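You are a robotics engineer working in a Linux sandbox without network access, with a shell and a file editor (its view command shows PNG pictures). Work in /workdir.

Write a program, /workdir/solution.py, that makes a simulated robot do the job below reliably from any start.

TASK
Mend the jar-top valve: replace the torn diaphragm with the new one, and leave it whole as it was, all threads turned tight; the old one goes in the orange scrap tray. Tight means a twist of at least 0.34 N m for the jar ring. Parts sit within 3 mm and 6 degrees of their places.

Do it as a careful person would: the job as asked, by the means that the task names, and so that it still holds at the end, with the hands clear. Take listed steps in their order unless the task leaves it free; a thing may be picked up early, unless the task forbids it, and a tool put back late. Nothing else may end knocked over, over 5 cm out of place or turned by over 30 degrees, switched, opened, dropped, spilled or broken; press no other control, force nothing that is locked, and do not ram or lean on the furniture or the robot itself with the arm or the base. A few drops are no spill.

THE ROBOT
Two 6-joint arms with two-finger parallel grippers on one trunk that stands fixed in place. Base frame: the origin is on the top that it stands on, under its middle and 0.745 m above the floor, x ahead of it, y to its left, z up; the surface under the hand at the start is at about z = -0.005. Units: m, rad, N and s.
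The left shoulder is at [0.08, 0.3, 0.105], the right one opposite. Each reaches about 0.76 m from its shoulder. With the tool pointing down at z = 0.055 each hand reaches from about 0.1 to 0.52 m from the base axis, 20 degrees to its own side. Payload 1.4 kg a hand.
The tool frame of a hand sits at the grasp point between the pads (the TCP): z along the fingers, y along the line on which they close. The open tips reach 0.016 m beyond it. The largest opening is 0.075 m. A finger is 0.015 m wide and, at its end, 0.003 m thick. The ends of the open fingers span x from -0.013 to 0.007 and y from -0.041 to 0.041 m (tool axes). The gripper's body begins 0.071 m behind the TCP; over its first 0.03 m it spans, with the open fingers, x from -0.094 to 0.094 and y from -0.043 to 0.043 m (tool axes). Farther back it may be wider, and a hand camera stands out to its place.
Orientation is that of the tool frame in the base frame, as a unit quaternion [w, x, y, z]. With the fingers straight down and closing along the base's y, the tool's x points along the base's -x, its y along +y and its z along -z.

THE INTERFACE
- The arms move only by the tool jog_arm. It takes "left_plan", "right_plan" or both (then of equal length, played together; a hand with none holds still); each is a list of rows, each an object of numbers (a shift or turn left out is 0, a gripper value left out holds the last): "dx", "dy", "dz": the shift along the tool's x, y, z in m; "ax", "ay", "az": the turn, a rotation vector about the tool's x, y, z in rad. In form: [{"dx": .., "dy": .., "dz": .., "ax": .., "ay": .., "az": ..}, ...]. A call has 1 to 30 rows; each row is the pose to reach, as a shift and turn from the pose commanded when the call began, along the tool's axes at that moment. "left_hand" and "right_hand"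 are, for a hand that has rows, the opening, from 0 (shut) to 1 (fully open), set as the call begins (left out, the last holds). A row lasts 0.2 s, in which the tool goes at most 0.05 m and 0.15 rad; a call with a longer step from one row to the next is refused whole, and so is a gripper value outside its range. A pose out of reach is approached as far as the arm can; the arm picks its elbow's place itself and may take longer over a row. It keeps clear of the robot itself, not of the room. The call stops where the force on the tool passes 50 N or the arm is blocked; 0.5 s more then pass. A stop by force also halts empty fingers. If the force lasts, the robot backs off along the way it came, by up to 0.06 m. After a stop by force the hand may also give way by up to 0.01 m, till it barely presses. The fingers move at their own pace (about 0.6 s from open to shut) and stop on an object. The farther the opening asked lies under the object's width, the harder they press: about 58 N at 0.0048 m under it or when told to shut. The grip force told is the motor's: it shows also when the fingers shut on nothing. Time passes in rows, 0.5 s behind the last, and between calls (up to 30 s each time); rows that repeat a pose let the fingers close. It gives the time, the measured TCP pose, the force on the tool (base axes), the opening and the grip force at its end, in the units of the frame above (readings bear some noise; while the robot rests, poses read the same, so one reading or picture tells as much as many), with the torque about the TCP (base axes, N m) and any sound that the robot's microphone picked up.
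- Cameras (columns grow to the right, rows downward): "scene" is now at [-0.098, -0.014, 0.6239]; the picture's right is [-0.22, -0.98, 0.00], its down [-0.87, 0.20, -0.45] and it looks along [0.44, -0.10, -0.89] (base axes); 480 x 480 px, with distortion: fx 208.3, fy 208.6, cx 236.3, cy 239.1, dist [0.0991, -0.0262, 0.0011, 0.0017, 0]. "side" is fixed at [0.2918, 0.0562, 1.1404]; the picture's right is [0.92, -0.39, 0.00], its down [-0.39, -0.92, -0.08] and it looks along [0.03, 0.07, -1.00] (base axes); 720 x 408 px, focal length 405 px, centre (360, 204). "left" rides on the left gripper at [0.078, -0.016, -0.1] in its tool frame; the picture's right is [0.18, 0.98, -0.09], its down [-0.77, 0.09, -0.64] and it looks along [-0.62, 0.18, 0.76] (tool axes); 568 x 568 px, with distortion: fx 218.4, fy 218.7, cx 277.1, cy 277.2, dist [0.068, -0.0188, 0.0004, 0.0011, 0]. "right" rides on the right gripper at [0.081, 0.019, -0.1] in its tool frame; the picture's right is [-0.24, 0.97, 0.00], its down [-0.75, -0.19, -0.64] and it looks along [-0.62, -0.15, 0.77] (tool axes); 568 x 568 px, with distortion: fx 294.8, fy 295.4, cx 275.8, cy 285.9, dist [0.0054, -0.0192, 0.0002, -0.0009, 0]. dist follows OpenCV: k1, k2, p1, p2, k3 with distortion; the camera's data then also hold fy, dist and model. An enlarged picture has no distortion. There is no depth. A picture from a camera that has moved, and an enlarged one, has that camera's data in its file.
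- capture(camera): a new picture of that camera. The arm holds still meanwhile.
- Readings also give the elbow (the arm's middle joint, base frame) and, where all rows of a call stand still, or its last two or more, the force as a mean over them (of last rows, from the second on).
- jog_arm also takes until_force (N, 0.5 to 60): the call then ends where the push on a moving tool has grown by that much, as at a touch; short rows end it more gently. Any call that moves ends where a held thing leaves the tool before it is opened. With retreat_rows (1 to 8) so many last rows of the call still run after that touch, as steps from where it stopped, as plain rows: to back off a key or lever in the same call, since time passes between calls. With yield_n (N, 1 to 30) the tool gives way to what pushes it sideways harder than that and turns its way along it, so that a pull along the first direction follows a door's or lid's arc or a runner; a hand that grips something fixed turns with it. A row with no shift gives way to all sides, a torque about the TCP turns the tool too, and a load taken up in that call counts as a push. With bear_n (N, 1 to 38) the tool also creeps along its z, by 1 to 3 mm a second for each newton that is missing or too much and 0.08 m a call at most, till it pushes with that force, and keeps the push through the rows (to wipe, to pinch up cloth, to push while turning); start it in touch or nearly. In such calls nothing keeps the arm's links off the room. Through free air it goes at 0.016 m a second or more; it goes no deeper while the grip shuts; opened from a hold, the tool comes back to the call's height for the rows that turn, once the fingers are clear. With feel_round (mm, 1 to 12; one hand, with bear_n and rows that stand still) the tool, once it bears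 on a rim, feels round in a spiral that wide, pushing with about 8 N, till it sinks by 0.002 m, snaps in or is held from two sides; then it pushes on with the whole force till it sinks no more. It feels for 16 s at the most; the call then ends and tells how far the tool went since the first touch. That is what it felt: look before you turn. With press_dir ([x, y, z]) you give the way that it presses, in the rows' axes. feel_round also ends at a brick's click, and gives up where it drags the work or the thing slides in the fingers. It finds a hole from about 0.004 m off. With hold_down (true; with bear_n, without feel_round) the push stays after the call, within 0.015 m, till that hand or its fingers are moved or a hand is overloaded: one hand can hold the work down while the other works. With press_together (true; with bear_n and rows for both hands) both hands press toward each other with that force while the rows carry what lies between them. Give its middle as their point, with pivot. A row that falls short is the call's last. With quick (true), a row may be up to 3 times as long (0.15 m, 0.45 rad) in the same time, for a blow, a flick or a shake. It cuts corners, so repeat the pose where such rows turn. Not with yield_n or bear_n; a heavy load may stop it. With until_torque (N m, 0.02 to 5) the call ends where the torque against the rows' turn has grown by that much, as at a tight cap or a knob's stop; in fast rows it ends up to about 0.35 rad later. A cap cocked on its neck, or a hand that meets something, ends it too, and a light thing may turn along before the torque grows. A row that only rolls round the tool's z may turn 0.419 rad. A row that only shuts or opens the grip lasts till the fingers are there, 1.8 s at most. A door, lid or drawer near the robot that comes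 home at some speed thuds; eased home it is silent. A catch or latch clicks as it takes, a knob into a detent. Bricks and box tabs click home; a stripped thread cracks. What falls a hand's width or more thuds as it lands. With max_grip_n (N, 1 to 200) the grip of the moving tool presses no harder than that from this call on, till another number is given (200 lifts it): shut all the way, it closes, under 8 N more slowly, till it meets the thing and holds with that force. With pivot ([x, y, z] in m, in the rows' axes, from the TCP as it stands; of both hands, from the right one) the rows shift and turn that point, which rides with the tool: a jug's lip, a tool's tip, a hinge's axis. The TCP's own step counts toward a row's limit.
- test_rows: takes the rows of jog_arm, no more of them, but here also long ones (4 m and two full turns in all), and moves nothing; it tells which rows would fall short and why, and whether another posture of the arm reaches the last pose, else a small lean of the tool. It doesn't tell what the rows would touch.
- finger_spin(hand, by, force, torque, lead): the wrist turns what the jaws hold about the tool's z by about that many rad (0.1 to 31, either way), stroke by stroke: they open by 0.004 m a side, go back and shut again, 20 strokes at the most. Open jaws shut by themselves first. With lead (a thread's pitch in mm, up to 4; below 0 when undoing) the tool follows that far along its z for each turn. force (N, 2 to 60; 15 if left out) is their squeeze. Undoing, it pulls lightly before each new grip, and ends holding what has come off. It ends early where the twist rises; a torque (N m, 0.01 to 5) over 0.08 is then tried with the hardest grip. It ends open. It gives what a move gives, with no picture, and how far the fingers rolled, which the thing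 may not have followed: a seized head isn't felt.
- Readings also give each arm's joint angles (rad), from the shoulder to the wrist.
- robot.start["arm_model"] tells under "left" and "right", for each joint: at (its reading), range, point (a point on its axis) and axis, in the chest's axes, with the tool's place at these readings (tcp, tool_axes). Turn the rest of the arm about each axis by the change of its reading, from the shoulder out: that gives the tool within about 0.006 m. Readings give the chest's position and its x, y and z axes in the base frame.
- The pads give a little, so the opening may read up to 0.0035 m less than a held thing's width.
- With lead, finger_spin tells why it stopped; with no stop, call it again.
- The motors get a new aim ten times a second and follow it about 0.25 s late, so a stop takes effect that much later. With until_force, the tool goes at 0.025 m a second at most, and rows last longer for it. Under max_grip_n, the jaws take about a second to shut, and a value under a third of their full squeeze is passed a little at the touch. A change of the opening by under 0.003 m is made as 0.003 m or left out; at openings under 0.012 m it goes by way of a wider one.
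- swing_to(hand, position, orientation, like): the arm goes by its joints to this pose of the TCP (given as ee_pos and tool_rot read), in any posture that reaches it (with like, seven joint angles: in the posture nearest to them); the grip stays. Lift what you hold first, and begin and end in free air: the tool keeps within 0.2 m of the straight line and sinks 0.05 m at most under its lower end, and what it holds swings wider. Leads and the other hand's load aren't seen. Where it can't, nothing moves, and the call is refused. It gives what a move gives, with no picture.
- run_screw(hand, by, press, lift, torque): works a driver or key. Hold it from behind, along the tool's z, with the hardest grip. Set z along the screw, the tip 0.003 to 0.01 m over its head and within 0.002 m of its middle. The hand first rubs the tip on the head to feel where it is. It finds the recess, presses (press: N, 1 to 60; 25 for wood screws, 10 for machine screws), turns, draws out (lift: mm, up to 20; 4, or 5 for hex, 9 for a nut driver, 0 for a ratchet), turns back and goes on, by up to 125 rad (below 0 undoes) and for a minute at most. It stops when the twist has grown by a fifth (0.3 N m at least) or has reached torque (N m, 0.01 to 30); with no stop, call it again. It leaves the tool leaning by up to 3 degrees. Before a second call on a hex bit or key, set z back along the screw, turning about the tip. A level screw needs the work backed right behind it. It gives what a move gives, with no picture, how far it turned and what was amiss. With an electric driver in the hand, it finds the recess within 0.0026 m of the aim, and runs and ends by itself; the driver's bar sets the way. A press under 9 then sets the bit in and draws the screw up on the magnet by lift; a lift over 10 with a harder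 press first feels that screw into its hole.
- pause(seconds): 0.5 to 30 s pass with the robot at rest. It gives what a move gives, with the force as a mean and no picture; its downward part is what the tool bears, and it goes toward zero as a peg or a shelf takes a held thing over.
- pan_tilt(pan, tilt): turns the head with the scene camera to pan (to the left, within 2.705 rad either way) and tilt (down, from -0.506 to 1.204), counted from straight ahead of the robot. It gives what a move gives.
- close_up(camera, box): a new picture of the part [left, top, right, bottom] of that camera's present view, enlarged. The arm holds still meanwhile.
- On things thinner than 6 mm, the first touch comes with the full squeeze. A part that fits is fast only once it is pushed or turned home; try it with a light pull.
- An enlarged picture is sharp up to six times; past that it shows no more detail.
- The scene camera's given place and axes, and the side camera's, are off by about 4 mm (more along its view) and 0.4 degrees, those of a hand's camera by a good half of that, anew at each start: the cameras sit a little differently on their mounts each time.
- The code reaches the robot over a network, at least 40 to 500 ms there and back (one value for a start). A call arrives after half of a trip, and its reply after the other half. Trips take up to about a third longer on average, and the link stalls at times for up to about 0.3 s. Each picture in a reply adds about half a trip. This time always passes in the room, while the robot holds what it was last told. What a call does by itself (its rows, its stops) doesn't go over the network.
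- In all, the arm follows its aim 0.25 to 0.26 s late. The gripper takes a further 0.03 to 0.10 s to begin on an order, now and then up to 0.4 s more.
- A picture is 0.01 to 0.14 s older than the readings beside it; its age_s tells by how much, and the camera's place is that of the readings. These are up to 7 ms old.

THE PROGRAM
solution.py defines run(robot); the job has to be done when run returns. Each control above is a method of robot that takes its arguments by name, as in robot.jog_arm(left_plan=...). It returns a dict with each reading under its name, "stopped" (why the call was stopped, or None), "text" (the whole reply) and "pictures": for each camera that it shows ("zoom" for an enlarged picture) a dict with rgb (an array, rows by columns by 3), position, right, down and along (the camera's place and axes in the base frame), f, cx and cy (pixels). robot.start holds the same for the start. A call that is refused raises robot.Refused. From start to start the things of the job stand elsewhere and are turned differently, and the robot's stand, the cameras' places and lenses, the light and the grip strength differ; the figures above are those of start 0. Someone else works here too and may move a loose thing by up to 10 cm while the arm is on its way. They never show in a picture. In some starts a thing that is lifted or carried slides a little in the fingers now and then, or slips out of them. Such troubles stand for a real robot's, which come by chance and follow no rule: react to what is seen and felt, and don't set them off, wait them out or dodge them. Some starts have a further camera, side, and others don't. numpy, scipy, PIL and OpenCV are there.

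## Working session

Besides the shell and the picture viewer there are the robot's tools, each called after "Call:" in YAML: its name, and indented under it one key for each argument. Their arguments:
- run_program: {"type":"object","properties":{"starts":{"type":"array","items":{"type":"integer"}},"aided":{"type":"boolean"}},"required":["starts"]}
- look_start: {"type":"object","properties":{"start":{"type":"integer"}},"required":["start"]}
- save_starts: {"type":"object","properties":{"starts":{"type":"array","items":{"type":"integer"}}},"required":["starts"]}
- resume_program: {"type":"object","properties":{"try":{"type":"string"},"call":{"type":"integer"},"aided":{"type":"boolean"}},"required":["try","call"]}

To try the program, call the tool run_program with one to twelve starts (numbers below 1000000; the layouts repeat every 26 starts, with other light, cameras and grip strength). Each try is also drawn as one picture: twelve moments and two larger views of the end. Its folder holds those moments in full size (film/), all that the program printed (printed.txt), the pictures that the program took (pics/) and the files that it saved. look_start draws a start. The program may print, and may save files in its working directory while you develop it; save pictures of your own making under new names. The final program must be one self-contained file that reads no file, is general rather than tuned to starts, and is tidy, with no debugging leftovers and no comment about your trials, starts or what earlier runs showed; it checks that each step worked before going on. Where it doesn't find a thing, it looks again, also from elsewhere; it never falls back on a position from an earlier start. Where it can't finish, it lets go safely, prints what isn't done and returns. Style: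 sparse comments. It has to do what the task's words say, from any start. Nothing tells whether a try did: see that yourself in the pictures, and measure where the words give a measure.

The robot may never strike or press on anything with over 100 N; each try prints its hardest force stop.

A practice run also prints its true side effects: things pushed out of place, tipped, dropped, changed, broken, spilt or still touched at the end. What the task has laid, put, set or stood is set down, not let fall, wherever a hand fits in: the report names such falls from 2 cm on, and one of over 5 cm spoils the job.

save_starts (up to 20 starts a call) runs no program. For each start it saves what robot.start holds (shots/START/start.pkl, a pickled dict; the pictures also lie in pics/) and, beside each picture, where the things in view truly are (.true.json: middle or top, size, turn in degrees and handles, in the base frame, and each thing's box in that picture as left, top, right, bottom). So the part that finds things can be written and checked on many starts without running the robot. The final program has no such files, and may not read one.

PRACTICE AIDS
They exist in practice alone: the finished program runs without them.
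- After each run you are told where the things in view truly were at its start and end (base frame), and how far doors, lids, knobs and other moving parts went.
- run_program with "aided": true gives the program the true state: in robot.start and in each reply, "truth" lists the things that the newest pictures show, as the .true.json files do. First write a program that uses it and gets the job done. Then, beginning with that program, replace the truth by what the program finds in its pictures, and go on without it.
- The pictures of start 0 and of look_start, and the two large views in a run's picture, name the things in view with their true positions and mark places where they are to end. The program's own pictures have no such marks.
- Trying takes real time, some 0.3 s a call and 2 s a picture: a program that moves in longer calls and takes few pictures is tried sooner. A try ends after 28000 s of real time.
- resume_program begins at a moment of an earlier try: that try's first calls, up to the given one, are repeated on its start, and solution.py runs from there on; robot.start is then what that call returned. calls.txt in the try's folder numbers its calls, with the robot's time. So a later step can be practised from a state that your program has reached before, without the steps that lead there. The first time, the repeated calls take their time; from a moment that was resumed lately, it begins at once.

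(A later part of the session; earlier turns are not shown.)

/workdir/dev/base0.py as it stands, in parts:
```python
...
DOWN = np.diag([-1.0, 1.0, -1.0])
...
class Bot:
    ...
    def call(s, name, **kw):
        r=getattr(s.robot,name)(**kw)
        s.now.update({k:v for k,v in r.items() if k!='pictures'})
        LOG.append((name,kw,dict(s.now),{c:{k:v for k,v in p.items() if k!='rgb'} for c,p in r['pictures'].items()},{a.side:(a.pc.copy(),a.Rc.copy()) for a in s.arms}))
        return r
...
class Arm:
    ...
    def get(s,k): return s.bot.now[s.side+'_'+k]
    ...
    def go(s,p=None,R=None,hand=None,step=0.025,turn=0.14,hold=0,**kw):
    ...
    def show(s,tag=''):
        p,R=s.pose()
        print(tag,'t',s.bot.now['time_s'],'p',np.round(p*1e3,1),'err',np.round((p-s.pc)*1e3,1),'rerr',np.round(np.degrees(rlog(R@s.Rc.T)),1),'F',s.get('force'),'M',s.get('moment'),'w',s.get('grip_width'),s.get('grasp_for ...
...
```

```bash
cd /workdir; sed -n 2,55p runs/004_start0/printed.txt | cut -c1-110; ls runs/004_start0 runs/004_start0/pics | grep -v json | tr '\n' ' '; cat > dev/mont.py <<'E'
import sys,cv2,numpy as np,os
def mont(fs,out='/tmp/a.png',cols=3,size=480):
    ims=[]
    for f in fs:
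        im=cv2.imread(f) if isinstance(f,str) else f
        s=size/max(im.shape[:2]); im=cv2.resize(im,None,fx=s,fy=s,interpolation=cv2.INTER_AREA if s<1 else cv2.INTER_CUBIC)
        c=np.zeros((size,size,3),np.uint8); c[:im.shape[0],:im.shape[1]]=im[:size,:size]
        if isinstance(f,str): cv2.putText(c,os.path.basename(f)[:-4],(3,16),0,0.5,(0,255,255),1)
        ims.append(c)
    while len(ims)%cols: ims.append(np.zeros_like(ims[0]))
    cv2.imwrite(out,np.vstack([np.hstack(ims[i:i+cols]) for i in range(0,len(ims),cols)]))
if __name__=='__main__':
    mont(sys.argv[3:],cols=int(sys.argv[1]),size=int(sys.argv[2]))
E
cd runs/004_start0/pics; python3 ../../../dev/mont.py 3 500 003_left.png 069_left.png 081_left.png 090_zoom.png 096_zoom.png 099_zoom.png
```

```text
 t 0.8 p [396.7 297.  141.5] err [-0.3  0.1  1.5] rerr [-0.2  1.1  0. ] F [-4.6, 0.0, -3.3] M [0.04, -0.04, 0.
 t 2.7 p [353.  129.4 142.4] err [0.  0.4 2.4] rerr [-0.4  1.2 -0. ] F [-1.0, 0.5, -0.4] M [-0.02, -0.03, 0.03
0 1 t 3.6 p [353.8 128.5 142.3] err [-0.1  0.   2.3] rerr [-0.3  1.1 -0.1] F [-2.3, 0.8, -0.1] M [0.01, 0.04, 
0 1 t 4.4 p [354.3 128.8 142.1] err [-0.4  0.8  2.1] rerr [-0.1  1.2 -0. ] F [-1.7, 2.4, -0.7] M [0.0, -0.01, 
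0 1 t 5.2 p [356.1 127.7 141.9] err [0.5 0.2 1.9] rerr [-0.1  1.2 -0. ] F [-2.8, 1.2, -1.1] M [-0.01, 0.01, 0.
0 1 t 6.0 p [356.7 127.2 142.6] err [0.2 0.2 2.6] rerr [-0.3  1.1 -0. ] F [-1.5, 1.7, -0.8] M [-0.01, -0.02, -
0 1 t 6.8 p [356.8 126.  142.2] err [-0.5 -0.5  2.2] rerr [-0.3  1.3 -0.2] F [-7.3, 4.0, -4.5] M [0.01, 0.0, -
0 1 t 7.6 p [358.2 126.4 142.2] err [0.  0.4 2.2] rerr [-0.3  1.1 -0.1] F [-1.3, 1.0, -1.1] M [0.0, -0.01, 0.0
0 1 t 8.4 p [358.8 125.3 143. ] err [-0.2 -0.2  3. ] rerr [-0.3  1.1 -0.1] F [-3.2, 2.0, -0.5] M [0.0, 0.02, -
0 1 t 9.1 p [359.4 124.9 142.3] err [-0.5 -0.1  2.3] rerr [-0.1  1.2 -0.1] F [-7.5, 4.9, -4.5] M [-0.04, 0.0, 
0 -1 t 10.1 p [359.9 125.1 142.5] err [ 0.9 -0.4  2.5] rerr [-0.3  1.1 -0. ] F [0.2, 0.0, 0.2] M [0.0, -0.04, 
0 -1 t 10.8 p [358.9 125.8 141. ] err [ 0.7 -0.2  1. ] rerr [-0.1  1.6 -0.1] F [2.3, -0.7, 1.0] M [0.01, 0.04,
0 -1 t 11.6 p [358.1 126.3 140.6] err [ 0.8 -0.2  0.6] rerr [ 0.1  1.6 -0.1] F [2.3, -0.9, 0.3] M [-0.01, 0.0,
0 -1 t 12.4 p [357.1 127.  140.3] err [0.6 0.  0.3] rerr [ 0.1  1.6 -0.1] F [3.2, -2.4, 2.0] M [0.03, 0.03, 0.
0 -1 t 13.2 p [356.3 127.9 140.3] err [0.7 0.4 0.3] rerr [ 0.1  1.6 -0.1] F [2.2, -1.3, 1.0] M [0.0, 0.0, 0.01
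0 -1 t 14.0 p [355.4 128.  139.7] err [ 0.7  0.  -0.3] rerr [ 0.1  1.6 -0.1] F [2.1, -1.4, 1.2] M [0.0, 0.02, 
0 -1 t 14.8 p [354.4 128.5 139.9] err [ 0.5  0.  -0.1] rerr [-0.1  1.6 -0.1] F [3.8, -2.2, 1.4] M [0.04, 0.0, 
0 -1 t 15.5 p [353.7 129.3 140.5] err [0.7 0.3 0.5] rerr [ 0.1  1.6 -0.1] F [2.5, -1.1, 0.7] M [-0.01, 0.0, 0.
1 1 t 16.4 p [353.7 129.2 140.4] err [ 0.2 -0.7  0.4] rerr [ 0.1  1.6 -0.1] F [2.3, -0.9, 0.9] M [0.0, -0.01, 
1 1 t 17.2 p [353.9 130.3 140.1] err [-0.1 -0.4  0.1] rerr [ 0.1  1.6 -0.1] F [-0.6, -1.0, -0.6] M [0.02, -0.0
1 1 t 17.9 p [354.4 130.7 140.3] err [-0.1 -0.9  0.3] rerr [-0.   1.7 -0.1] F [2.0, -1.7, 0.3] M [0.0, -0.04, 
1 1 t 18.7 p [355.2 132.8 140.4] err [0.2 0.3 0.4] rerr [-0.   1.7 -0.1] F [3.3, -2.8, 0.5] M [-0.02, -0.04, 0
1 1 t 19.6 p [355.4 133.2 140. ] err [-0.1 -0.1  0. ] rerr [-0.   1.7 -0.1] F [2.3, -0.4, 0.0] M [0.02, -0.01,
1 1 t 20.3 p [355.4 133.2 140. ] err [-0.6 -1.   0. ] rerr [-0.   1.7 -0.1] F [1.4, -0.4, 1.0] M [0.03, 0.0, 0
1 1 t 21.1 p [356.1 134.5 140. ] err [-0.4 -0.5  0. ] rerr [-0.   1.7 -0.1] F [-0.9, 0.7, -1.0] M [0.0, -0.02,
1 1 t 21.9 p [356.9 135.2 140.2] err [-0.1 -0.7  0.2] rerr [-0.   1.7 -0.1] F [-2.2, 0.7, -1.0] M [-0.01, 0.01
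1 -1 t 22.8 p [356.8 134.6 140.2] err [ 0.3 -0.4  0.2] rerr [-0.1  1.6 -0.1] F [2.0, -1.1, 0.4] M [0.01, -0.02
1 -1 t 23.5 p [356.6 133.9 140.2] err [ 0.6 -0.3  0.2] rerr [-0.2  1.6 -0.1] F [-0.2, 0.6, -1.1] M [0.03, 0.01
1 -1 t 24.3 p [356.3 134.2 140. ] err [0.8 0.9 0. ] rerr [-0.   1.7 -0. ] F [-4.3, 1.4, -2.3] M [0.01, -0.02, 
1 -1 t 25.1 p [355.8 133.1 140.4] err [0.8 0.6 0.4] rerr [-0.2  1.6 -0.1] F [2.1, -1.5, 0.8] M [0.0, 0.02, -0.
1 -1 t 25.9 p [355.  131.9 140.3] err [0.5 0.3 0.3] rerr [-0.2  1.6 -0.1] F [1.9, -1.1, 1.6] M [-0.01, 0.0, -0
1 -1 t 26.7 p [354.7 131.8 140.8] err [0.7 1.1 0.8] rerr [-0.2  1.6 -0.2] F [3.7, -1.3, 1.1] M [0.03, 0.0, -0.
1 -1 t 27.4 p [353.9 130.8 140.4] err [0.4 0.9 0.4] rerr [-0.2  1.6 -0.2] F [2.1, -0.7, 1.4] M [0.02, 0.01, -0
1 -1 t 28.2 p [353.9 129.5 141.3] err [0.9 0.5 1.3] rerr [-0.1  1.4 -0.1] F [4.7, -2.4, 3.3] M [0.01, 0.03, -0
2 1 t 29.1 p [352.9 129.8 141.7] err [-0.1  0.8  0.7] rerr [-0.1  1.7 -0.2] F [-0.5, 0.4, -2.1] M [-0.01, -0.0
2 1 t 29.9 p [352.9 129.8 141.5] err [-0.1  0.8 -0.5] rerr [-0.   1.7 -0.1] F [-0.6, 0.6, -0.5] M [0.03, -0.02
2 1 t 30.6 p [353.2 129.6 143. ] err [ 0.2  0.6 -0. ] rerr [-0.1  1.6 -0.2] F [-0.3, 0.0, -1.1] M [0.03, -0.04
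2 1 t 31.4 p [353.6 130.7 144.9] err [0.6 1.7 0.9] rerr [-0.1  1.4 -0. ] F [-3.5, 1.9, -3.3] M [-0.01, 0.01, 0
2 1 t 32.3 p [353.6 129.7 144.7] err [ 0.6  0.7 -0.3] rerr [-0.1  1.3 -0.1] F [-0.7, 1.3, -0.8] M [-0.03, -0.0
2 1 t 33.0 p [353.6 130.  146.8] err [0.6 1.  0.8] rerr [-0.1  1.3 -0.1] F [-1.5, -0.1, -1.3] M [-0.05, 0.0, -
2 1 t 33.8 p [353.7 130.  146.8] err [ 0.7  1.  -0.2] rerr [-0.1  1.3 -0.1] F [-1.1, 0.7, 0.7] M [-0.01, -0.02
2 1 t 34.6 p [353.6 129.8 147.7] err [ 0.6  0.8 -0.3] rerr [-0.1  1.2 -0.1] F [0.2, 0.3, -0.1] M [-0.03, -0.05
2 -1 t 35.4 p [353.6 129.8 147.7] err [0.6 0.8 0.7] rerr [-0.1  1.2 -0.1] F [-0.6, -0.2, -0.8] M [0.0, 0.0, 0.
2 -1 t 36.2 p [353.5 129.5 147.6] err [0.5 0.5 1.6] rerr [-0.1  1.2 -0.1] F [-1.8, 2.2, -1.0] M [-0.04, -0.03,
2 -1 t 37.0 p [353.8 129.3 147.5] err [0.8 0.3 2.5] rerr [-0.3  1.1 -0.1] F [-0.8, 0.5, 0.0] M [0.01, 0.01, 0.
2 -1 t 37.7 p [353.8 129.3 147.5] err [0.8 0.3 3.5] rerr [-0.1  1.2 -0.1] F [-0.1, -0.3, 0.1] M [0.01, 0.03, -
2 -1 t 38.6 p [353.9 129.6 146.4] err [0.9 0.6 3.4] rerr [-0.1  1.2 -0.1] F [-0.1, -0.1, 0.4] M [-0.03, -0.01,
2 -1 t 39.4 p [353.9 129.3 145.5] err [0.9 0.3 3.5] rerr [-0.1  1.2 -0.1] F [-0.4, 0.0, 0.5] M [0.03, -0.01, 0
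2 -1 t 40.1 p [353.8 129.5 143.3] err [0.8 0.5 2.3] rerr [-0.1  1.3 -0.1] F [3.9, -1.4, 1.9] M [0.02, 0.01, -0
2 -1 t 40.9 p [354.1 129.5 142.1] err [1.1 0.5 2.1] rerr [-0.1  1.3 -0.1] F [3.0, -1.4, 2.0] M [-0.01, 0.05, 0
a 0.5 t 42.5 p [352.9 128.1 140.5] err [-0.1 -0.9  0.5] rerr [ 0.   1.7 -0.4] F [6.1, -2.4, 2.8] M [-0.01, 0.0
a 1.0 t 44.0 p [354.3 129.  141.2] err [1.3 0.  1.2] rerr [-0.2  1.5 -0.1] F [5.1, -2.9, 2.5] M [0.05, -0.03, 
a 1.5 t 45.4 p [354.  128.5 140.9] err [ 1.  -0.5  0.9] rerr [-0.2  1.4 -0.2] F [3.9, -1.6, 1.3] M [0.01, 0.02
a 1.0 t 46.9 p [353.3 129.3 142.5] err [0.3 0.3 2.5] rerr [-0.2  1.3 -0.1] F [-4.3, 1.7, -2.1] M [-0.01, -0.03
runs/004_start0: calls.txt film film.png log.pkl pics printed.txt solution.py  runs/004_start0/pics: 000_left.png 000_right.png 000_scene.png 000_side.png 003_left.png 009_left.png 014_left.png 020_left.png 025_left.png 031_left.png 037_left.png 042_left.png 048_left.png 053_left.png 059_left.png 064_left.png 070_left.png 072_left.png 075_left.png 077_left.png 079_left.png 081_left.png 084_left.png 086_left.png 088_left.png 090_left.png 093_left.png 095_left.png 097_left.png 099_left.png 100_zoom.png 103_left.png 104_zoom.png 106_left.png 107_zoom.png 109_left.png 110_zoom.png [ WARN:0@0.024] global loadsave.cpp:275 findDecoder imread_('069_left.png'): can't open/read file: check file path/integrity
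Traceback (most recent call last):
  File "/workdir/runs/004_start0/pics/../../../dev/mont.py", line 13, in <module>
    mont(sys.argv[3:],cols=int(sys.argv[1]),size=int(sys.argv[2]))
    ~~~~^^^^^^^^^^^^^^^^^^^^^^^^^^^^^^^^^^^^^^^^^^^^^^^^^^^^^^^^^^
  File "/workdir/runs/004_start0/pics/../../../dev/mont.py", line 6, in mont
    s=size/max(im.shape[:2]); im=cv2.resize(im,None,fx=s,fy=s,interpolation=cv2.INTER_AREA if s<1 else cv2.INTER_CUBIC)
               ^^^^^^^^
AttributeError: 'NoneType' object has no attribute 'shape'
```

View /tmp/a.png

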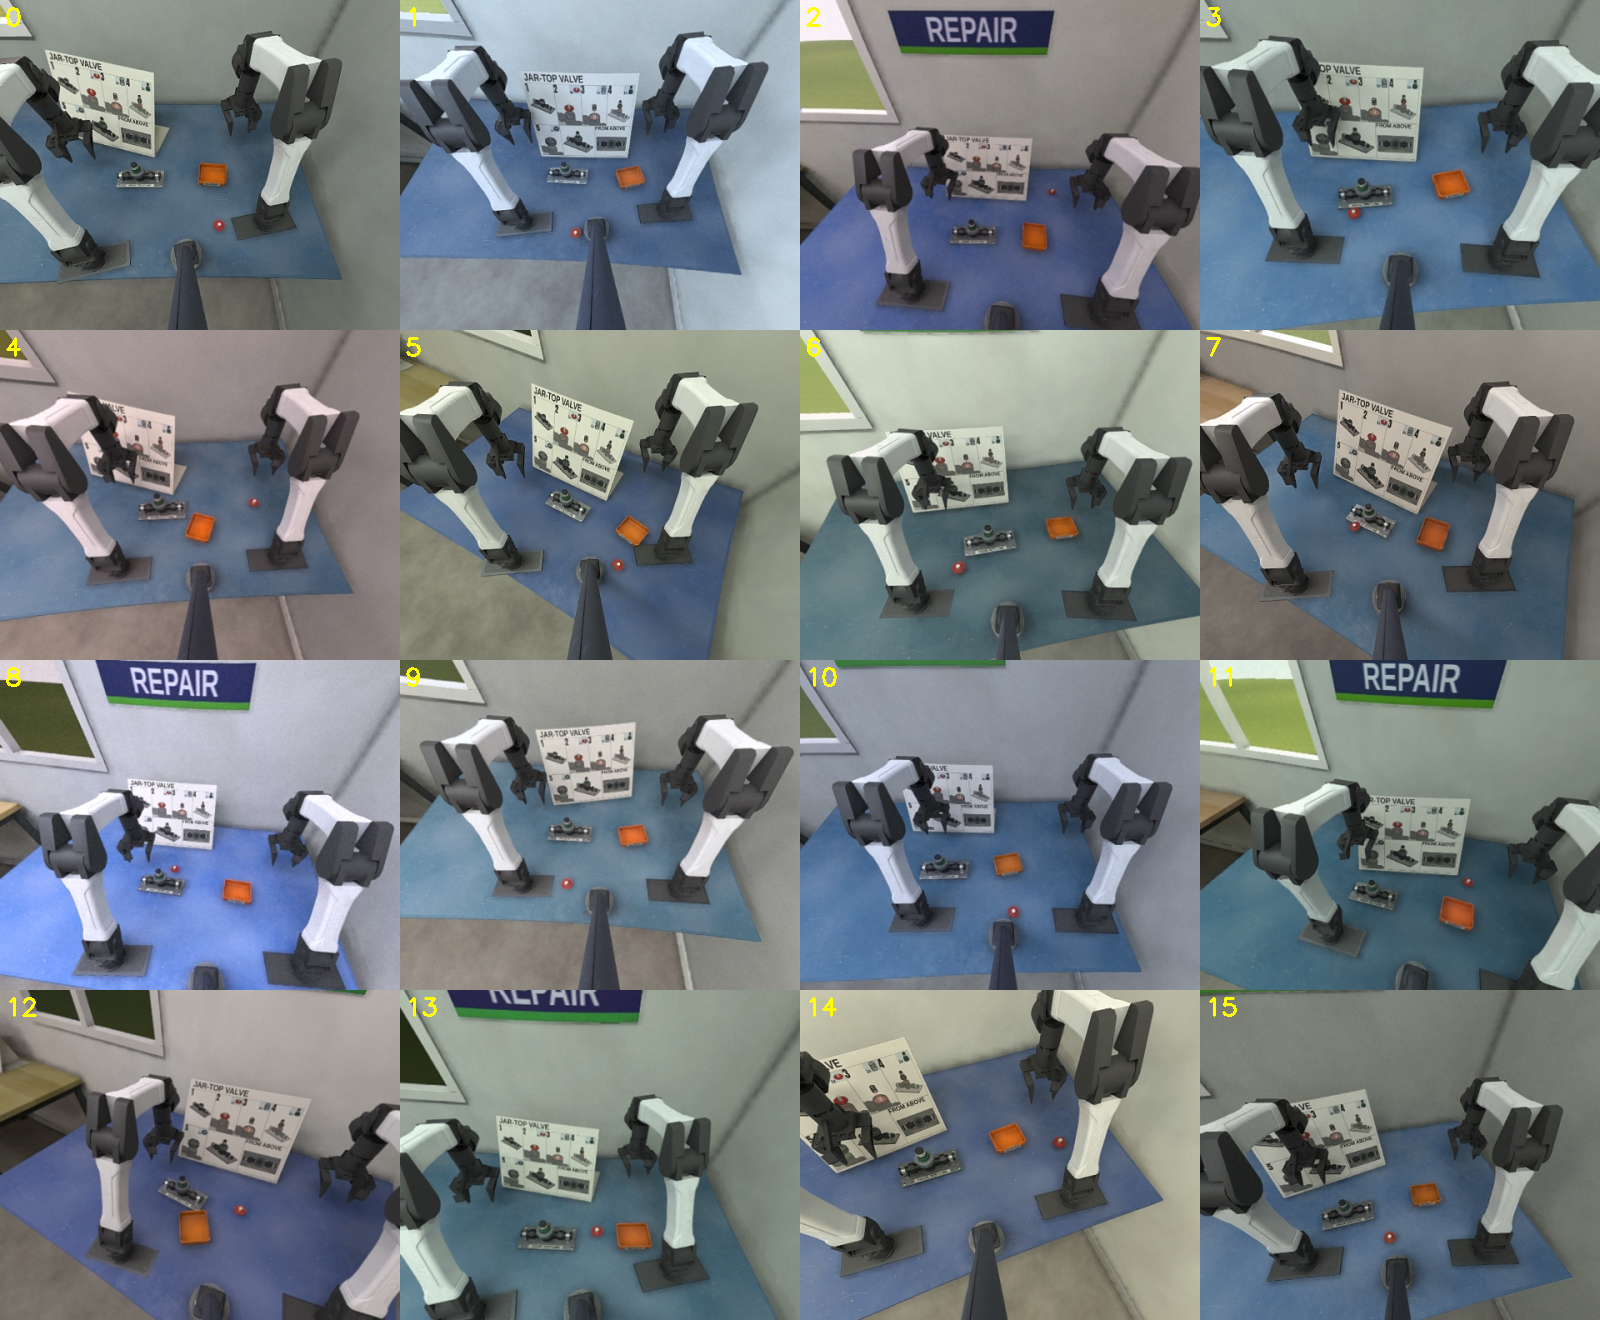

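```bash
cd /workdir/runs/004_start0/pics; rm /tmp/a.png; python3 ../../../dev/mont.py 3 500 003_left.png 075_left.png 088_left.png 100_zoom.png 107_zoom.png 110_zoom.png; cat 110_zoom.json; sed -i "s/^    ims=\[\]/    ims=[]\n    if os.path.exists(out): os.remove(out)/" ../../../dev/mont.py
```

```text
{"position": [0.2792, 0.1545, 0.2442], "right": [0.3393, 0.9373, 0.0794], "down": [0.7178, -0.3126, 0.6222], "along": [0.608, -0.1541, -0.7788], "f": 630.1, "cx": 331.8, "cy": 415.0, "age_s": 0.024}
```

View /tmp/a.png

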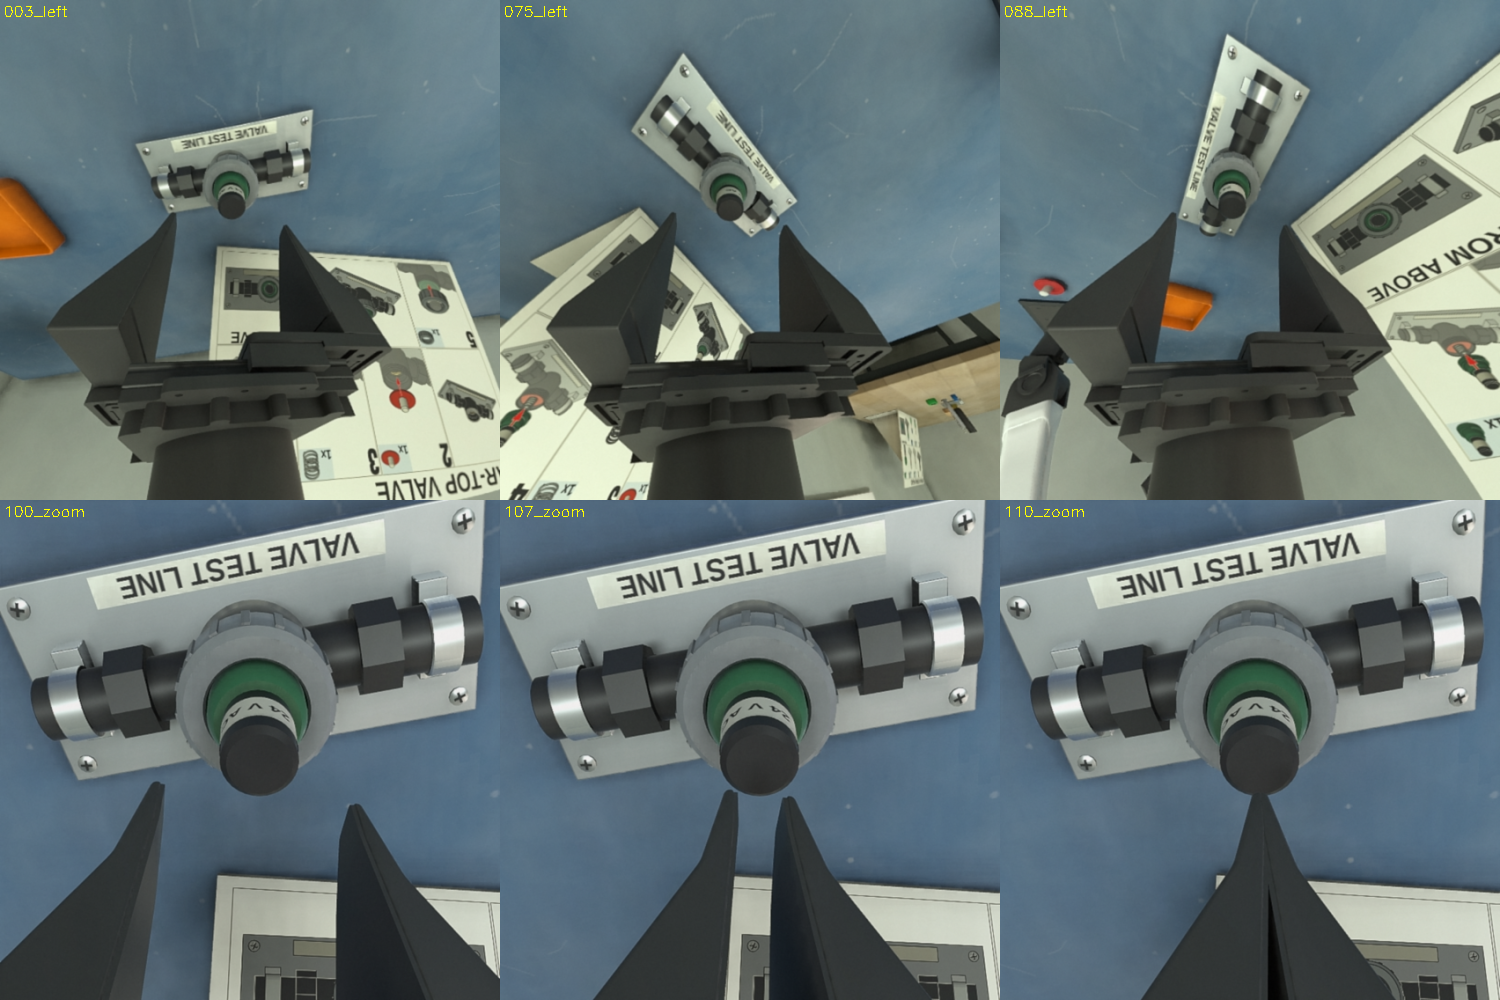

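```bash
cd /workdir; cat > dev/cam0.py <<'E'
import numpy as np, cv2, json, pickle
from scipy.spatial.transform import Rotation as Rot
from scipy.optimize import least_squares
from scipy.ndimage import map_coordinates
np.set_printoptions(precision=2,suppress=True,linewidth=160)
def rexp(v): return Rot.from_rotvec(v).as_matrix()
def rlog(R): return Rot.from_matrix(R).as_rotvec()
def rz(a): return rexp([0,0,a])
def loadpic(f):
    d=json.load(open(f[:-4]+'.json')); d['rgb']=cv2.imread(f)[:,:,::-1].copy(); return d
class Cam:
    def __init__(s,d):
        if isinstance(d,str): d=loadpic(d)
        s.rgb=d['rgb']; s.p=np.array(d['position']); R=np.array([d['right'],d['down'],d['along']]).T
        u,_,vt=np.linalg.svd(R); s.R=u@vt
        s.K=np.array([[d['f'],0,d['cx']-0.5],[0,d.get('fy',d['f']),d['cy']-0.5],[0,0,1]]); s.dist=np.array(d.get('dist',[0]*5),float)
    def proj(s,X):
        Xc=(np.atleast_2d(X)-s.p)@s.R
        return cv2.projectPoints(Xc,np.zeros(3),np.zeros(3),s.K,s.dist)[0][:,0]
    def ray(s,uv):
        x=cv2.undistortPoints(np.array(uv,float).reshape(-1,1,2),s.K,s.dist)[:,0]
        d=np.c_[x,np.ones(len(x))]@s.R.T
        return d/np.linalg.norm(d,axis=1)[:,None]
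    def onz(s,uv,z):
        d=s.ray(uv); return s.p+d*((z-s.p[2])/d[:,2])[:,None]
E
cat > /tmp/t.py <<'E'
import sys; sys.path.insert(0,'dev')
from cam0 import *
c=Cam('runs/003_start0/pics/010_zoom.png')
Rv=rz(np.radians(-102))
sc=c.onz([(249,470-408),(370,447-408),(430,755-408),(307,778-408)],0.0)
co=c.onz([(233,459-408),(382,432-408),(446,767-408),(296,795-408)],0.0)
print((sc-sc.mean(0))@Rv*1e3,(co-sc.mean(0))@Rv*1e3,sc.mean(0)*1e3, c.onz([(343,597-408)],0.1)*1e3)
c=Cam('runs/003_start0/pics/006_zoom.png')
sc=c.onz([(96,750-480),(153,674-480),(398,786-480),(352,874-480)],0.0)
print((sc-sc.mean(0))@Rv*1e3,sc.mean(0)*1e3,c.onz([(249,670-480)],0.1)*1e3)
c=Cam('runs/004_start0/pics/110_zoom.png')
uv=(np.array([(1464,522),(1458,696),(1086,763),(1018,609)])-[1000,500])*568/500
X=np.array([(-.0775,-.031,0),(-.0775,.031,0),(.0775,.031,0),(.0775,-.031,0)])
for sx,sy in [(np.abs((sc-sc.mean(0))@Rv).mean(0)[:2])]:
    X=np.sign(X)*[sx,sy,0]
    Xw=X@Rv.T+[0.353,0.129,0.0]
    ok,r,t=cv2.solvePnP(Xw,uv,c.K,None,flags=cv2.SOLVEPNP_IPPE)
    R=rexp(r.ravel()).T; p=-R@t.ravel()
    print(p*1e3,c.p*1e3,np.degrees(rlog(R@c.R.T)))
    tcp=np.array([352.8,128.5,141.8])*1e-3
    print((p+R@c.R.T@(tcp-c.p))*1e3)
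    c.R,c.p=R,p; print(c.proj(Xw)-uv)
E
python3 /tmp/t.py
```

```text
[[-86.88 -34.2    0.  ]
 [-87.01  34.36   0.  ]
 [ 87.06  34.34   0.  ]
 [ 86.83 -34.5    0.  ]] [[-94.61 -41.81   0.  ]
 [-94.04  42.53   0.  ]
 [ 95.16  41.72   0.  ]
 [ 94.84 -42.18   0.  ]] [354.33 125.47   0.  ] [[353.64 125.39 100.  ]]
[[-87.28 -34.06   0.  ]
 [-87.    35.27   0.  ]
 [ 87.24  33.46   0.  ]
 [ 87.04 -34.67   0.  ]] [361.4  128.58   0.  ] [[356.66 128.07 100.  ]]
[277.48 154.04 237.82] [279.2 154.5 244.2] [-0.18 -0.53 -1.05]
[351.53 126.37 136.19]
[[ 0.28  0.45]
 [-0.26 -0.3 ]
 [ 0.4   0.25]
 [-0.45 -0.38]]
```

```bash
cd /workdir; cat >> dev/base0.py <<'E'
def truth(b,name):
    for t in b.now['truth']:
        if t['name']==name: return t
def zoom(b,cam,X,half):
    p=b.call('capture',camera=cam)['pictures'][cam] if cam not in b.views else b.views[cam]
    if cam!='left': b.views[cam]=p
    R=np.array([p['right'],p['down'],p['along']]); Xc=R@(np.array(X)-p['position'])
    K=np.array([[p['f'],0,p['cx']],[0,p.get('fy',p['f']),p['cy']],[0,0,1]])
    u,v=cv2.projectPoints(Xc[None],np.zeros(3),np.zeros(3),K,np.array(p.get('dist',[0]*5),float))[0].ravel()
    h=half*p['f']/Xc[2]
    return b.call('close_up',camera=cam,box=[int(u-h),int(v-h),int(u+h),int(v+h)])
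Bot.views={}
def tshow(b):
    for t in b.now['truth']:
        if 'tray' not in t['name'] and 'leaf' not in t['name'] and 'new' not in t['name']: print('     ',t['name'],t['centre'],t['size'],t['yaw'],t['tilt'],t['foot_top_z'])
E
cat > dev/e2.py <<'E'
def main(robot):
    b=Bot(robot); L=Arm(b,'left'); R=Arm(b,'right')
    c=np.array(truth(b,'jar ring')['centre'])
    b.call('pan_tilt',pan=0.3,tilt=0.9)
    a=1.2
    R.go([0.30,-0.03,0.05],rz(a)@rexp([0,-0.5,0])@DOWN); R.show()
    off=np.array([0.0013,0.0021,0.004])
    p0=np.array([c[0],c[1],0.0])+off
    L.go([L.pc[0],L.pc[1],0.14])
    az=np.arctan2(c[1]-0.3,c[0]-0.06)
    fix=rexp(np.radians([0.3,-0.8,0]))
    L.go(p0+[0,0,0.14],fix@rz(az)@DOWN); L.show()
    zoom(b,'right',c+[0,0,0.06],0.09)
    L.go(p0+[0,0,0.064],fix@rz(az-0.8)@DOWN); L.show()
    zoom(b,'right',c+[0,0,0.01],0.05)
    zoom(b,'left',c,0.06)
    for i in range(8):
        L.go(hand=0,max_grip_n=40,hold=4); L.show('grip')
        if i==0:
            zoom(b,'right',c+[0,0,0.01],0.05)
            for k in range(4):
                L.go(R=fix@rz(az-0.8+0.05*(k+1))@DOWN); L.show('  t')
        L.go(L.pc+[0,0,0.0007],fix@rz(az+0.8)@DOWN); L.show('turned')
        zoom(b,'right',c+[0,0,0.01],0.05); tshow(b)
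        L.go(L.pc+[0,0,0.006]); L.show('pull')
        L.go(L.pc-[0,0,0.006])
        L.go(hand=1,hold=2); 
        L.go(R=fix@rz(az-0.8)@DOWN); L.show('back')
    zoom(b,'right',c+[0,0,0.01],0.05); tshow(b)
    zoom(b,'scene',c,0.1)
E
cat dev/base0.py dev/e2.py > solution.py
```

```text
(no output)
```

Call:
run_program:
  starts: [0]
  aided: true

```text
start 0: the program ran to its end; ended at 105 s after 74 calls; force stops 0; side effects: vr ring is still touched; picture: runs/005_start0/film.png
truly, at the start (base frame, m): new diaphragm middle [0.082, -0.137, 0.006], turned 171.0 degrees; valve bonnet middle [0.353, 0.129, 0.074], turned -102.0 degrees; jar ring middle [0.353, 0.129, 0.053], turned -16.0 degrees; orange scrap tray top [0.302, -0.168, -0.001], turned -107.0 degrees; scrap tray middle [0.302, -0.168, 0.01], turned -107.0 degrees; leaflet middle [0.644, 0.199, 0.128], turned -119.0 degrees
truly, at the end (base frame, m): new diaphragm middle [0.082, -0.137, 0.006], turned 171.0 degrees; valve bonnet middle [0.353, 0.129, 0.074], turned -102.0 degrees; jar ring middle [0.353, 0.129, 0.058], turned -109.0 degrees; orange scrap tray top [0.302, -0.168, -0.001], turned -107.0 degrees; scrap tray middle [0.302, -0.168, 0.01], turned -107.0 degrees; leaflet middle [0.644, 0.199, 0.128], turned -119.0 degrees
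52.8 131.2  72.8] err [-1.5  0.1  1.3] rerr [-0.3  1.4  0.1] F [5.3, -3.2, 1.8] M [-0.04, 0.06, 0.05] w 0.0748 0.1 
grip t 70.9 p [352.4 131.7  72.5] err [-1.9  0.6  1. ] rerr [-0.1  1.6  0. ] F [-1.7, 1.0, -0.2] M [0.07, -0.18, -0.06] w 0.0549 36.7 
turned t 73.9 p [351.6 128.8  72.3] err [-2.7 -2.3  0.1] rerr [-0.7  2.  -0.9] F [0.5, -0.9, -0.3] M [-0.32, -0.17, -0.05] w 0.0549 37.1 
      valve bonnet [0.353, 0.129, 0.074] [0.042, 0.042, 0.051] -102.0 0 [0.048, 0.1]
      jar ring [0.353, 0.129, 0.057] [0.056, 0.056, 0.019] 168.0 0 [0.048, 0.067]
pull t 74.8 p [351.  128.8  72.5] err [-3.3 -2.3 -5.7] rerr [-0.5  2.4 -0.9] F [-4.3, 3.2, -4.6] M [-0.34, -0.07, -0.05] w 0.0549 37.6 
back t 79.9 p [353.9 131.6  73.2] err [-0.4  0.5  1. ] rerr [-0.2  1.6  0.1] F [5.4, -4.2, 1.0] M [0.02, 0.01, -0.02] w 0.075 0.0 
grip t 82.1 p [352.7 130.9  73.5] err [-1.6 -0.2  1.3] rerr [-0.2  1.7  0.1] F [1.2, -0.8, 0.1] M [-0.01, 0.15, 0.04] w 0.0551 34.4 
turned t 85.1 p [352.6 129.2  73.3] err [-1.7 -1.9  0.4] rerr [-0.8  1.7 -0.5] F [3.5, -2.7, 1.6] M [0.04, 0.03, -0.03] w 0.0551 35.2 
      valve bonnet [0.353, 0.129, 0.074] [0.042, 0.042, 0.051] -102.0 0 [0.048, 0.1]
      jar ring [0.354, 0.13, 0.059] [0.056, 0.056, 0.019] -101.0 1 [0.048, 0.069]
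pull t 85.9 p [352.3 129.9  78. ] err [-2.  -1.2 -0.9] rerr [-0.4  1.8 -0.3] F [4.6, -3.3, 0.3] M [-0.02, 0.0, -0.03] w 0.0551 34.5 
back t 91.7 p [353.  131.1  73.7] err [-1.3  0.   0.8] rerr [-0.1  1.6  0. ] F [-3.5, 4.2, -1.1] M [-0.04, 0.09, -0.05] w 0.075 0.0 
grip t 94.3 p [352.8 131.5  73.9] err [-1.5  0.4  1. ] rerr [-0.   1.7  0. ] F [0.6, -0.7, 0.3] M [0.04, 0.01, -0.01] w 0.0549 37.7 
turned t 98.2 p [390.3 130.7  73.2] err [36.  -0.4 -0.4] rerr [  0.7  -6.9 -11.4] F [0.2, -0.7, -0.3] M [0.03, -0.04, 0.0] w 0.0 28.5 stopped in row 11 (left hand): the held thing left the tool; the commanded pose is now the measured one
      valve bonnet [0.353, 0.129, 0.074] [0.042, 0.042, 0.051] -102.0 0 [0.048, 0.1]
      jar ring [0.353, 0.129, 0.058] [0.056, 0.056, 0.019] -109.0 0 [0.048, 0.067]
pull t 99.0 p [386.4 131.9  76.5] err [32.1  0.8 -3.1] rerr [  0.8  -6.  -11.4] F [0.4, 0.4, -0.8] M [0.03, -0.07, -0.01] w 0.0 28.6 
back t 104.3 p [396.8  99.7  78.7] err [ 42.5 -31.4   5.1] rerr [ -5.9  -9.6 -11.5] F [4.1, -8.8, 2.5] M [0.0, 0.05, 0.3] w 0.075 0.0 
      valve bonnet [0.353, 0.129, 0.074] [0.042, 0.042, 0.051] -102.0 0 [0.048, 0.1]
      jar ring [0.353, 0.129, 0.058] [0.056, 0.056, 0.019] -109.0 0 [0.048, 0.067]
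```

```bash
cd /workdir; grep -v bonnet runs/005_start0/printed.txt | head -34 | cut -c1-150; cd runs/005_start0/pics;  python3 ../../../dev/mont.py 3 500 $(ls *zoom.png | sed -n '1p;2p;3p;4p;10p;11p')
```

```text
 t 4.4 p [299.6 -29.4  53.2] err [-0.4  0.6  3.2] rerr [ 0.3  0.8 -0.2] F [-2.1, -2.5, -0.7] M [-0.02, 0.07, -0.02] w 0.075 0.1 
 t 7.1 p [354.  131.1 146.1] err [-0.3  0.   2.1] rerr [-0.1  1.5  0.1] F [-7.0, 4.0, -5.0] M [-0.05, 0.05, -0.03] w 0.075 0.0 
 t 9.1 p [353.  130.   69.3] err [-1.3 -1.1  1.3] rerr [-0.1  1.8  0.2] F [2.6, -1.4, 1.6] M [0.03, 0.04, 0.02] w 0.075 0.1 
grip t 11.6 p [352.9 130.8  68. ] err [-1.4 -0.3  0. ] rerr [-0.1  1.6  0.1] F [2.1, -2.0, 0.0] M [0.0, 0.33, 0.07] w 0.0547 37.0 
  t t 12.5 p [352.8 131.2  68. ] err [-1.5  0.1  0. ] rerr [-0.   1.7 -0.7] F [-2.0, 0.7, -0.4] M [-0.03, 0.1, -0.05] w 0.0547 36.9 
  t t 13.2 p [352.7 131.2  67.9] err [-1.6  0.1 -0.1] rerr [-0.2  1.6 -0.7] F [-1.5, 1.6, -0.5] M [0.08, 0.26, -0.09] w 0.0547 37.1 
  t t 14.0 p [353.  131.1  68. ] err [-1.3  0.   0. ] rerr [-0.2  1.6 -0.5] F [1.0, -0.9, -0.1] M [0.06, 0.09, -0.08] w 0.0547 36.9 
  t t 14.8 p [353.  131.3  68.1] err [-1.3  0.2  0.1] rerr [ 0.   1.7 -0.6] F [2.7, -1.6, -0.7] M [0.03, -0.01, -0.07] w 0.0547 37.0 
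turned t 17.4 p [353.  129.   67.6] err [-1.3 -2.1 -1.1] rerr [-0.6  1.9 -0.6] F [3.3, -1.2, -0.9] M [-0.39, -0.01, -0.09] w 0.0547 36.7 
      jar ring [0.353, 0.129, 0.054] [0.056, 0.056, 0.019] 74.0 0 [0.044, 0.063]
pull t 18.2 p [352.1 129.4  67.9] err [-2.2 -1.7 -6.8] rerr [-0.6  2.1 -0.6] F [-3.1, 2.4, -5.3] M [-0.34, -0.02, -0.03] w 0.0547 36.3 
back t 23.6 p [353.1 131.   69.6] err [-1.2 -0.1  0.9] rerr [-0.2  1.5  0.2] F [5.4, -2.6, 1.1] M [0.0, 0.06, -0.01] w 0.0746 0.2 
grip t 25.7 p [352.  131.6  69.5] err [-2.3  0.5  0.8] rerr [-0.1  1.6  0.1] F [-2.8, 1.1, 0.2] M [-0.05, -0.43, -0.06] w 0.0547 37.4 
turned t 28.7 p [351.9 128.5  69.6] err [-2.4 -2.6  0.2] rerr [-0.8  2.1 -0.7] F [6.7, -3.1, 0.8] M [-0.11, 0.13, -0.11] w 0.0547 37.2 
      jar ring [0.353, 0.129, 0.055] [0.056, 0.056, 0.019] 164.0 0 [0.045, 0.064]
pull t 29.6 p [351.3 129.1  69.6] err [-3.  -2.  -5.8] rerr [-0.7  2.1 -0.5] F [-1.7, 0.0, -5.6] M [-0.06, 0.04, -0.07] w 0.0547 37.3 
back t 35.0 p [353.8 131.8  70. ] err [-0.5  0.7  0.6] rerr [-0.1  1.6  0.4] F [4.7, -3.6, 1.4] M [0.12, 0.02, 0.06] w 0.0746 0.1 
grip t 37.2 p [352.7 131.6  71. ] err [-1.6  0.5  1.6] rerr [-0.1  1.6  0. ] F [0.6, -1.1, 1.3] M [-0.09, -0.01, -0.05] w 0.0547 36.3 
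turned t 40.1 p [351.6 128.7  70.4] err [-2.7 -2.4  0.3] rerr [-0.8  2.2 -0.6] F [-1.2, 0.0, 0.0] M [-0.2, -0.09, -0.12] w 0.0547 35.7 
      jar ring [0.353, 0.129, 0.055] [0.056, 0.056, 0.019] -105.0 0 [0.046, 0.065]
pull t 41.1 p [351.1 129.   70.9] err [-3.2 -2.1 -5.2] rerr [-0.7  2.2 -0.5] F [1.5, -1.5, -3.5] M [-0.17, 0.04, -0.04] w 0.0547 36.1 
back t 46.2 p [352.9 131.9  71. ] err [-1.4  0.8  0.9] rerr [-0.2  1.6  0.4] F [2.1, -2.1, 0.2] M [0.02, 0.02, 0.02] w 0.0748 0.2 
grip t 48.4 p [352.3 131.9  71.4] err [-2.   0.8  1.3] rerr [-0.2  1.6  0.1] F [-1.6, 0.7, 0.7] M [0.06, -0.11, -0.02] w 0.0547 37.2 
turned t 51.4 p [351.1 128.8  71. ] err [-3.2 -2.3  0.2] rerr [-0.8  2.  -0.6] F [-7.1, 2.2, -0.5] M [-0.03, 0.02, -0.09] w 0.0547 37.1 
      jar ring [0.353, 0.129, 0.056] [0.056, 0.056, 0.019] -14.0 0 [0.046, 0.065]
pull t 52.3 p [350.6 128.8  71.3] err [-3.7 -2.3 -5.5] rerr [-0.6  2.4 -0.5] F [-7.3, 3.8, -4.4] M [-0.47, -0.16, -0.02] w 0.0547 37.3 
back t 57.4 p [353.2 131.5  71. ] err [-1.1  0.4  0.2] rerr [-0.3  1.5  0.3] F [-2.3, 1.7, 0.6] M [0.06, -0.09, 0.06] w 0.0748 0.1 
grip t 59.6 p [352.5 131.2  72. ] err [-1.8  0.1  1.2] rerr [0.  1.6 0.1] F [-1.3, 0.8, 0.1] M [0.08, -0.32, -0.04] w 0.0547 37.2 
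turned t 62.5 p [352.1 128.5  71.8] err [-2.2 -2.6  0.3] rerr [-0.5  1.8 -0.7] F [2.3, 0.1, -0.4] M [-0.54, -0.13, -0.06] w 0.0547 37.1 
      jar ring [0.353, 0.129, 0.057] [0.056, 0.056, 0.019] 76.0 0 [0.047, 0.066]
pull t 63.4 p [350.7 128.3  72.1] err [-3.6 -2.8 -5.4] rerr [-0.6  2.  -0.7] F [-4.9, 3.0, -7.1] M [-0.37, -0.08, -0.12] w 0.0547 37.0 
back t 68.8 p [352.8 131.2  72.8] err [-1.5  0.1  1.3] rerr [-0.3  1.4  0.1] F [5.3, -3.2, 1.8] M [-0.04, 0.06, 0.05] w 0.0748 0.1 
grip t 70.9 p [352.4 131.7  72.5] err [-1.9  0.6  1. ] rerr [-0.1  1.6  0. ] F [-1.7, 1.0, -0.2] M [0.07, -0.18, -0.06] w 0.0549 36.7 
turned t 73.9 p [351.6 128.8  72.3] err [-2.7 -2.3  0.1] rerr [-0.7  2.  -0.9] F [0.5, -0.9, -0.3] M [-0.32, -0.17, -0.05] w 0.0549 37.1 
```

View /tmp/a.png

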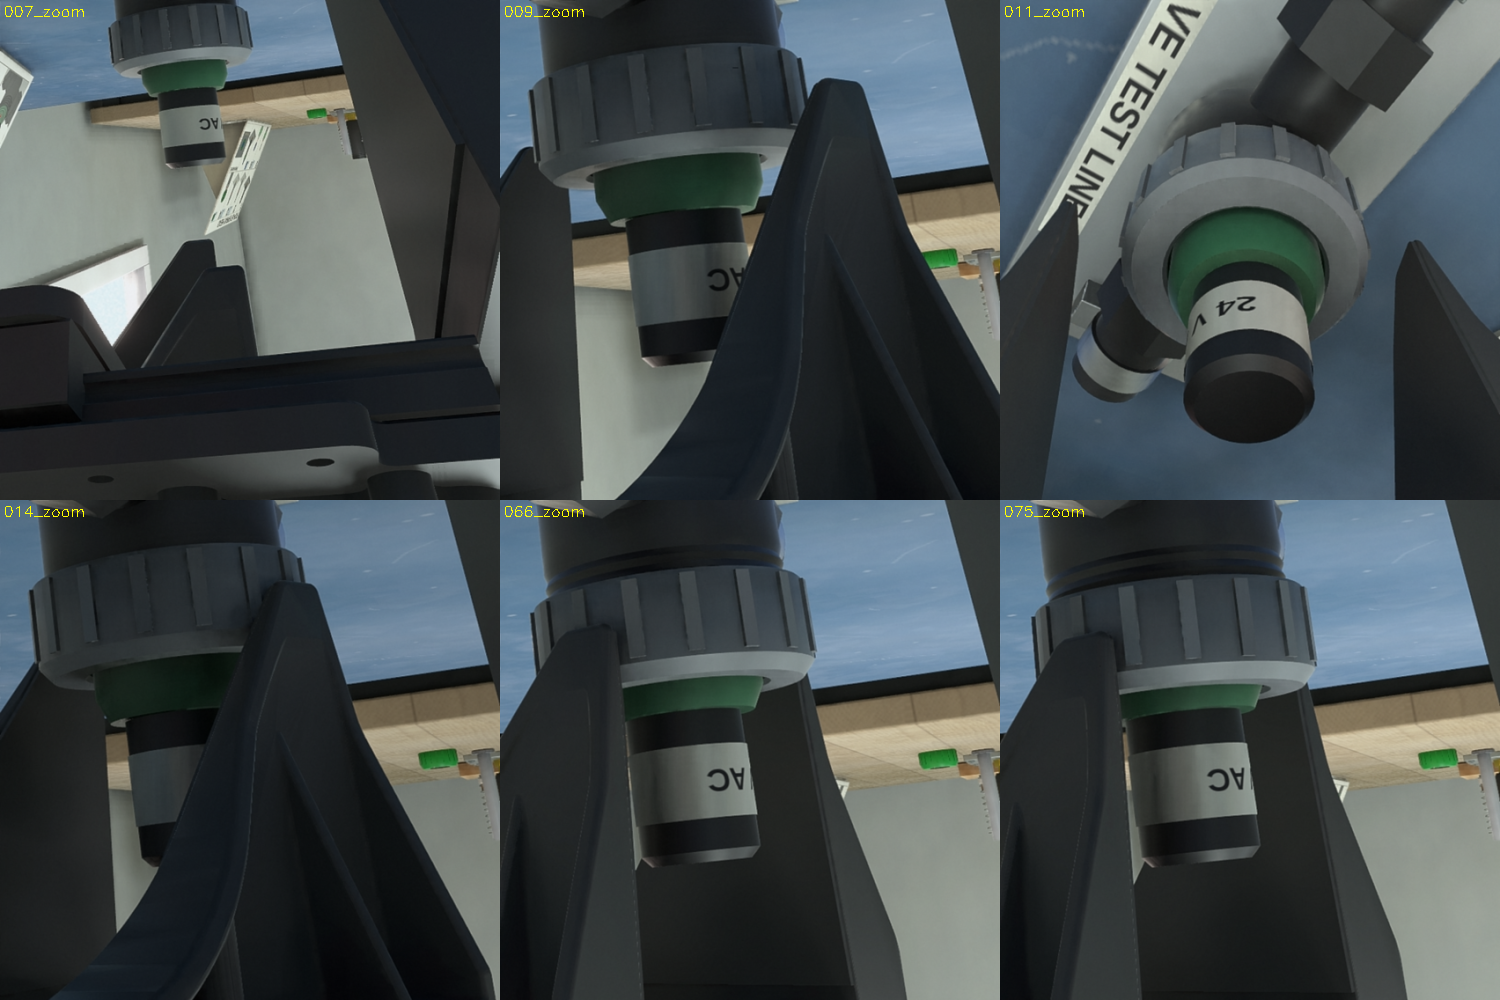

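```bash
cd /workdir; sed -n 58,74p runs/005_start0/calls.txt; python3 - <<'E'
import pickle
L,s=pickle.load(open('runs/005_start0/log.pkl','rb'))
for i in (64,65,66): print(i+1,L[i][0],{k:v for k,v in L[i][1].items() if 'plan' not in k},L[i][4]['left'])
print(L[66][2]['text'])
E
cat > dev/e3.py <<'E'
def main(robot):
    b=Bot(robot); L=Arm(b,'left'); R=Arm(b,'right')
    c=np.array([0.353,0.129,0.053])
    L.Rc=rexp(np.radians([0,-1.6,0]))@L.Rc
    L.show()
    for i in range(12):
        L.go(R=rz(0.133)@L.Rc); L.show('turn')
        zoom(b,'right',c+[0,0,0.01],0.05); tshow(b)
E
cat dev/base0.py dev/e3.py > solution.py
```

```text
58 82.1 s jog_arm
59 85.1 s jog_arm
60 85.1 s close_up
61 85.9 s jog_arm
62 86.8 s jog_arm
63 88.6 s jog_arm
64 91.7 s jog_arm
65 94.3 s jog_arm
66 98.2 s jog_arm
67 98.2 s close_up
68 99.0 s jog_arm
69 99.8 s jog_arm
70 101.4 s jog_arm
71 104.3 s jog_arm
72 104.4 s close_up
73 104.5 s capture
74 104.6 s close_up
65 jog_arm {'max_grip_n': 40, 'left_hand': 0} (array([0.3543, 0.1311, 0.0729]), array([[-0.24015172,  0.97063495,  0.01396212],
       [ 0.97073383,  0.24010087,  0.00523579],
       [ 0.00172973,  0.01481088, -0.99988882]]))
66 jog_arm {} (array([0.3543, 0.1311, 0.0736]), array([[-0.96320876, -0.26839139,  0.01396212],
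       [-0.26834345,  0.96330908,  0.00523579],
       [-0.01485508,  0.00129652, -0.99988882]]))
67 close_up {'camera': 'right', 'box': [272, 303, 378, 409]} (array([0.3543, 0.1311, 0.0736]), array([[-0.96320876, -0.26839139,  0.01396212],
       [-0.26834345,  0.96330908,  0.00523579],
       [-0.01485508,  0.00129652, -0.99988882]]))
5.35 times; it has an f, cx and cy of its own
```

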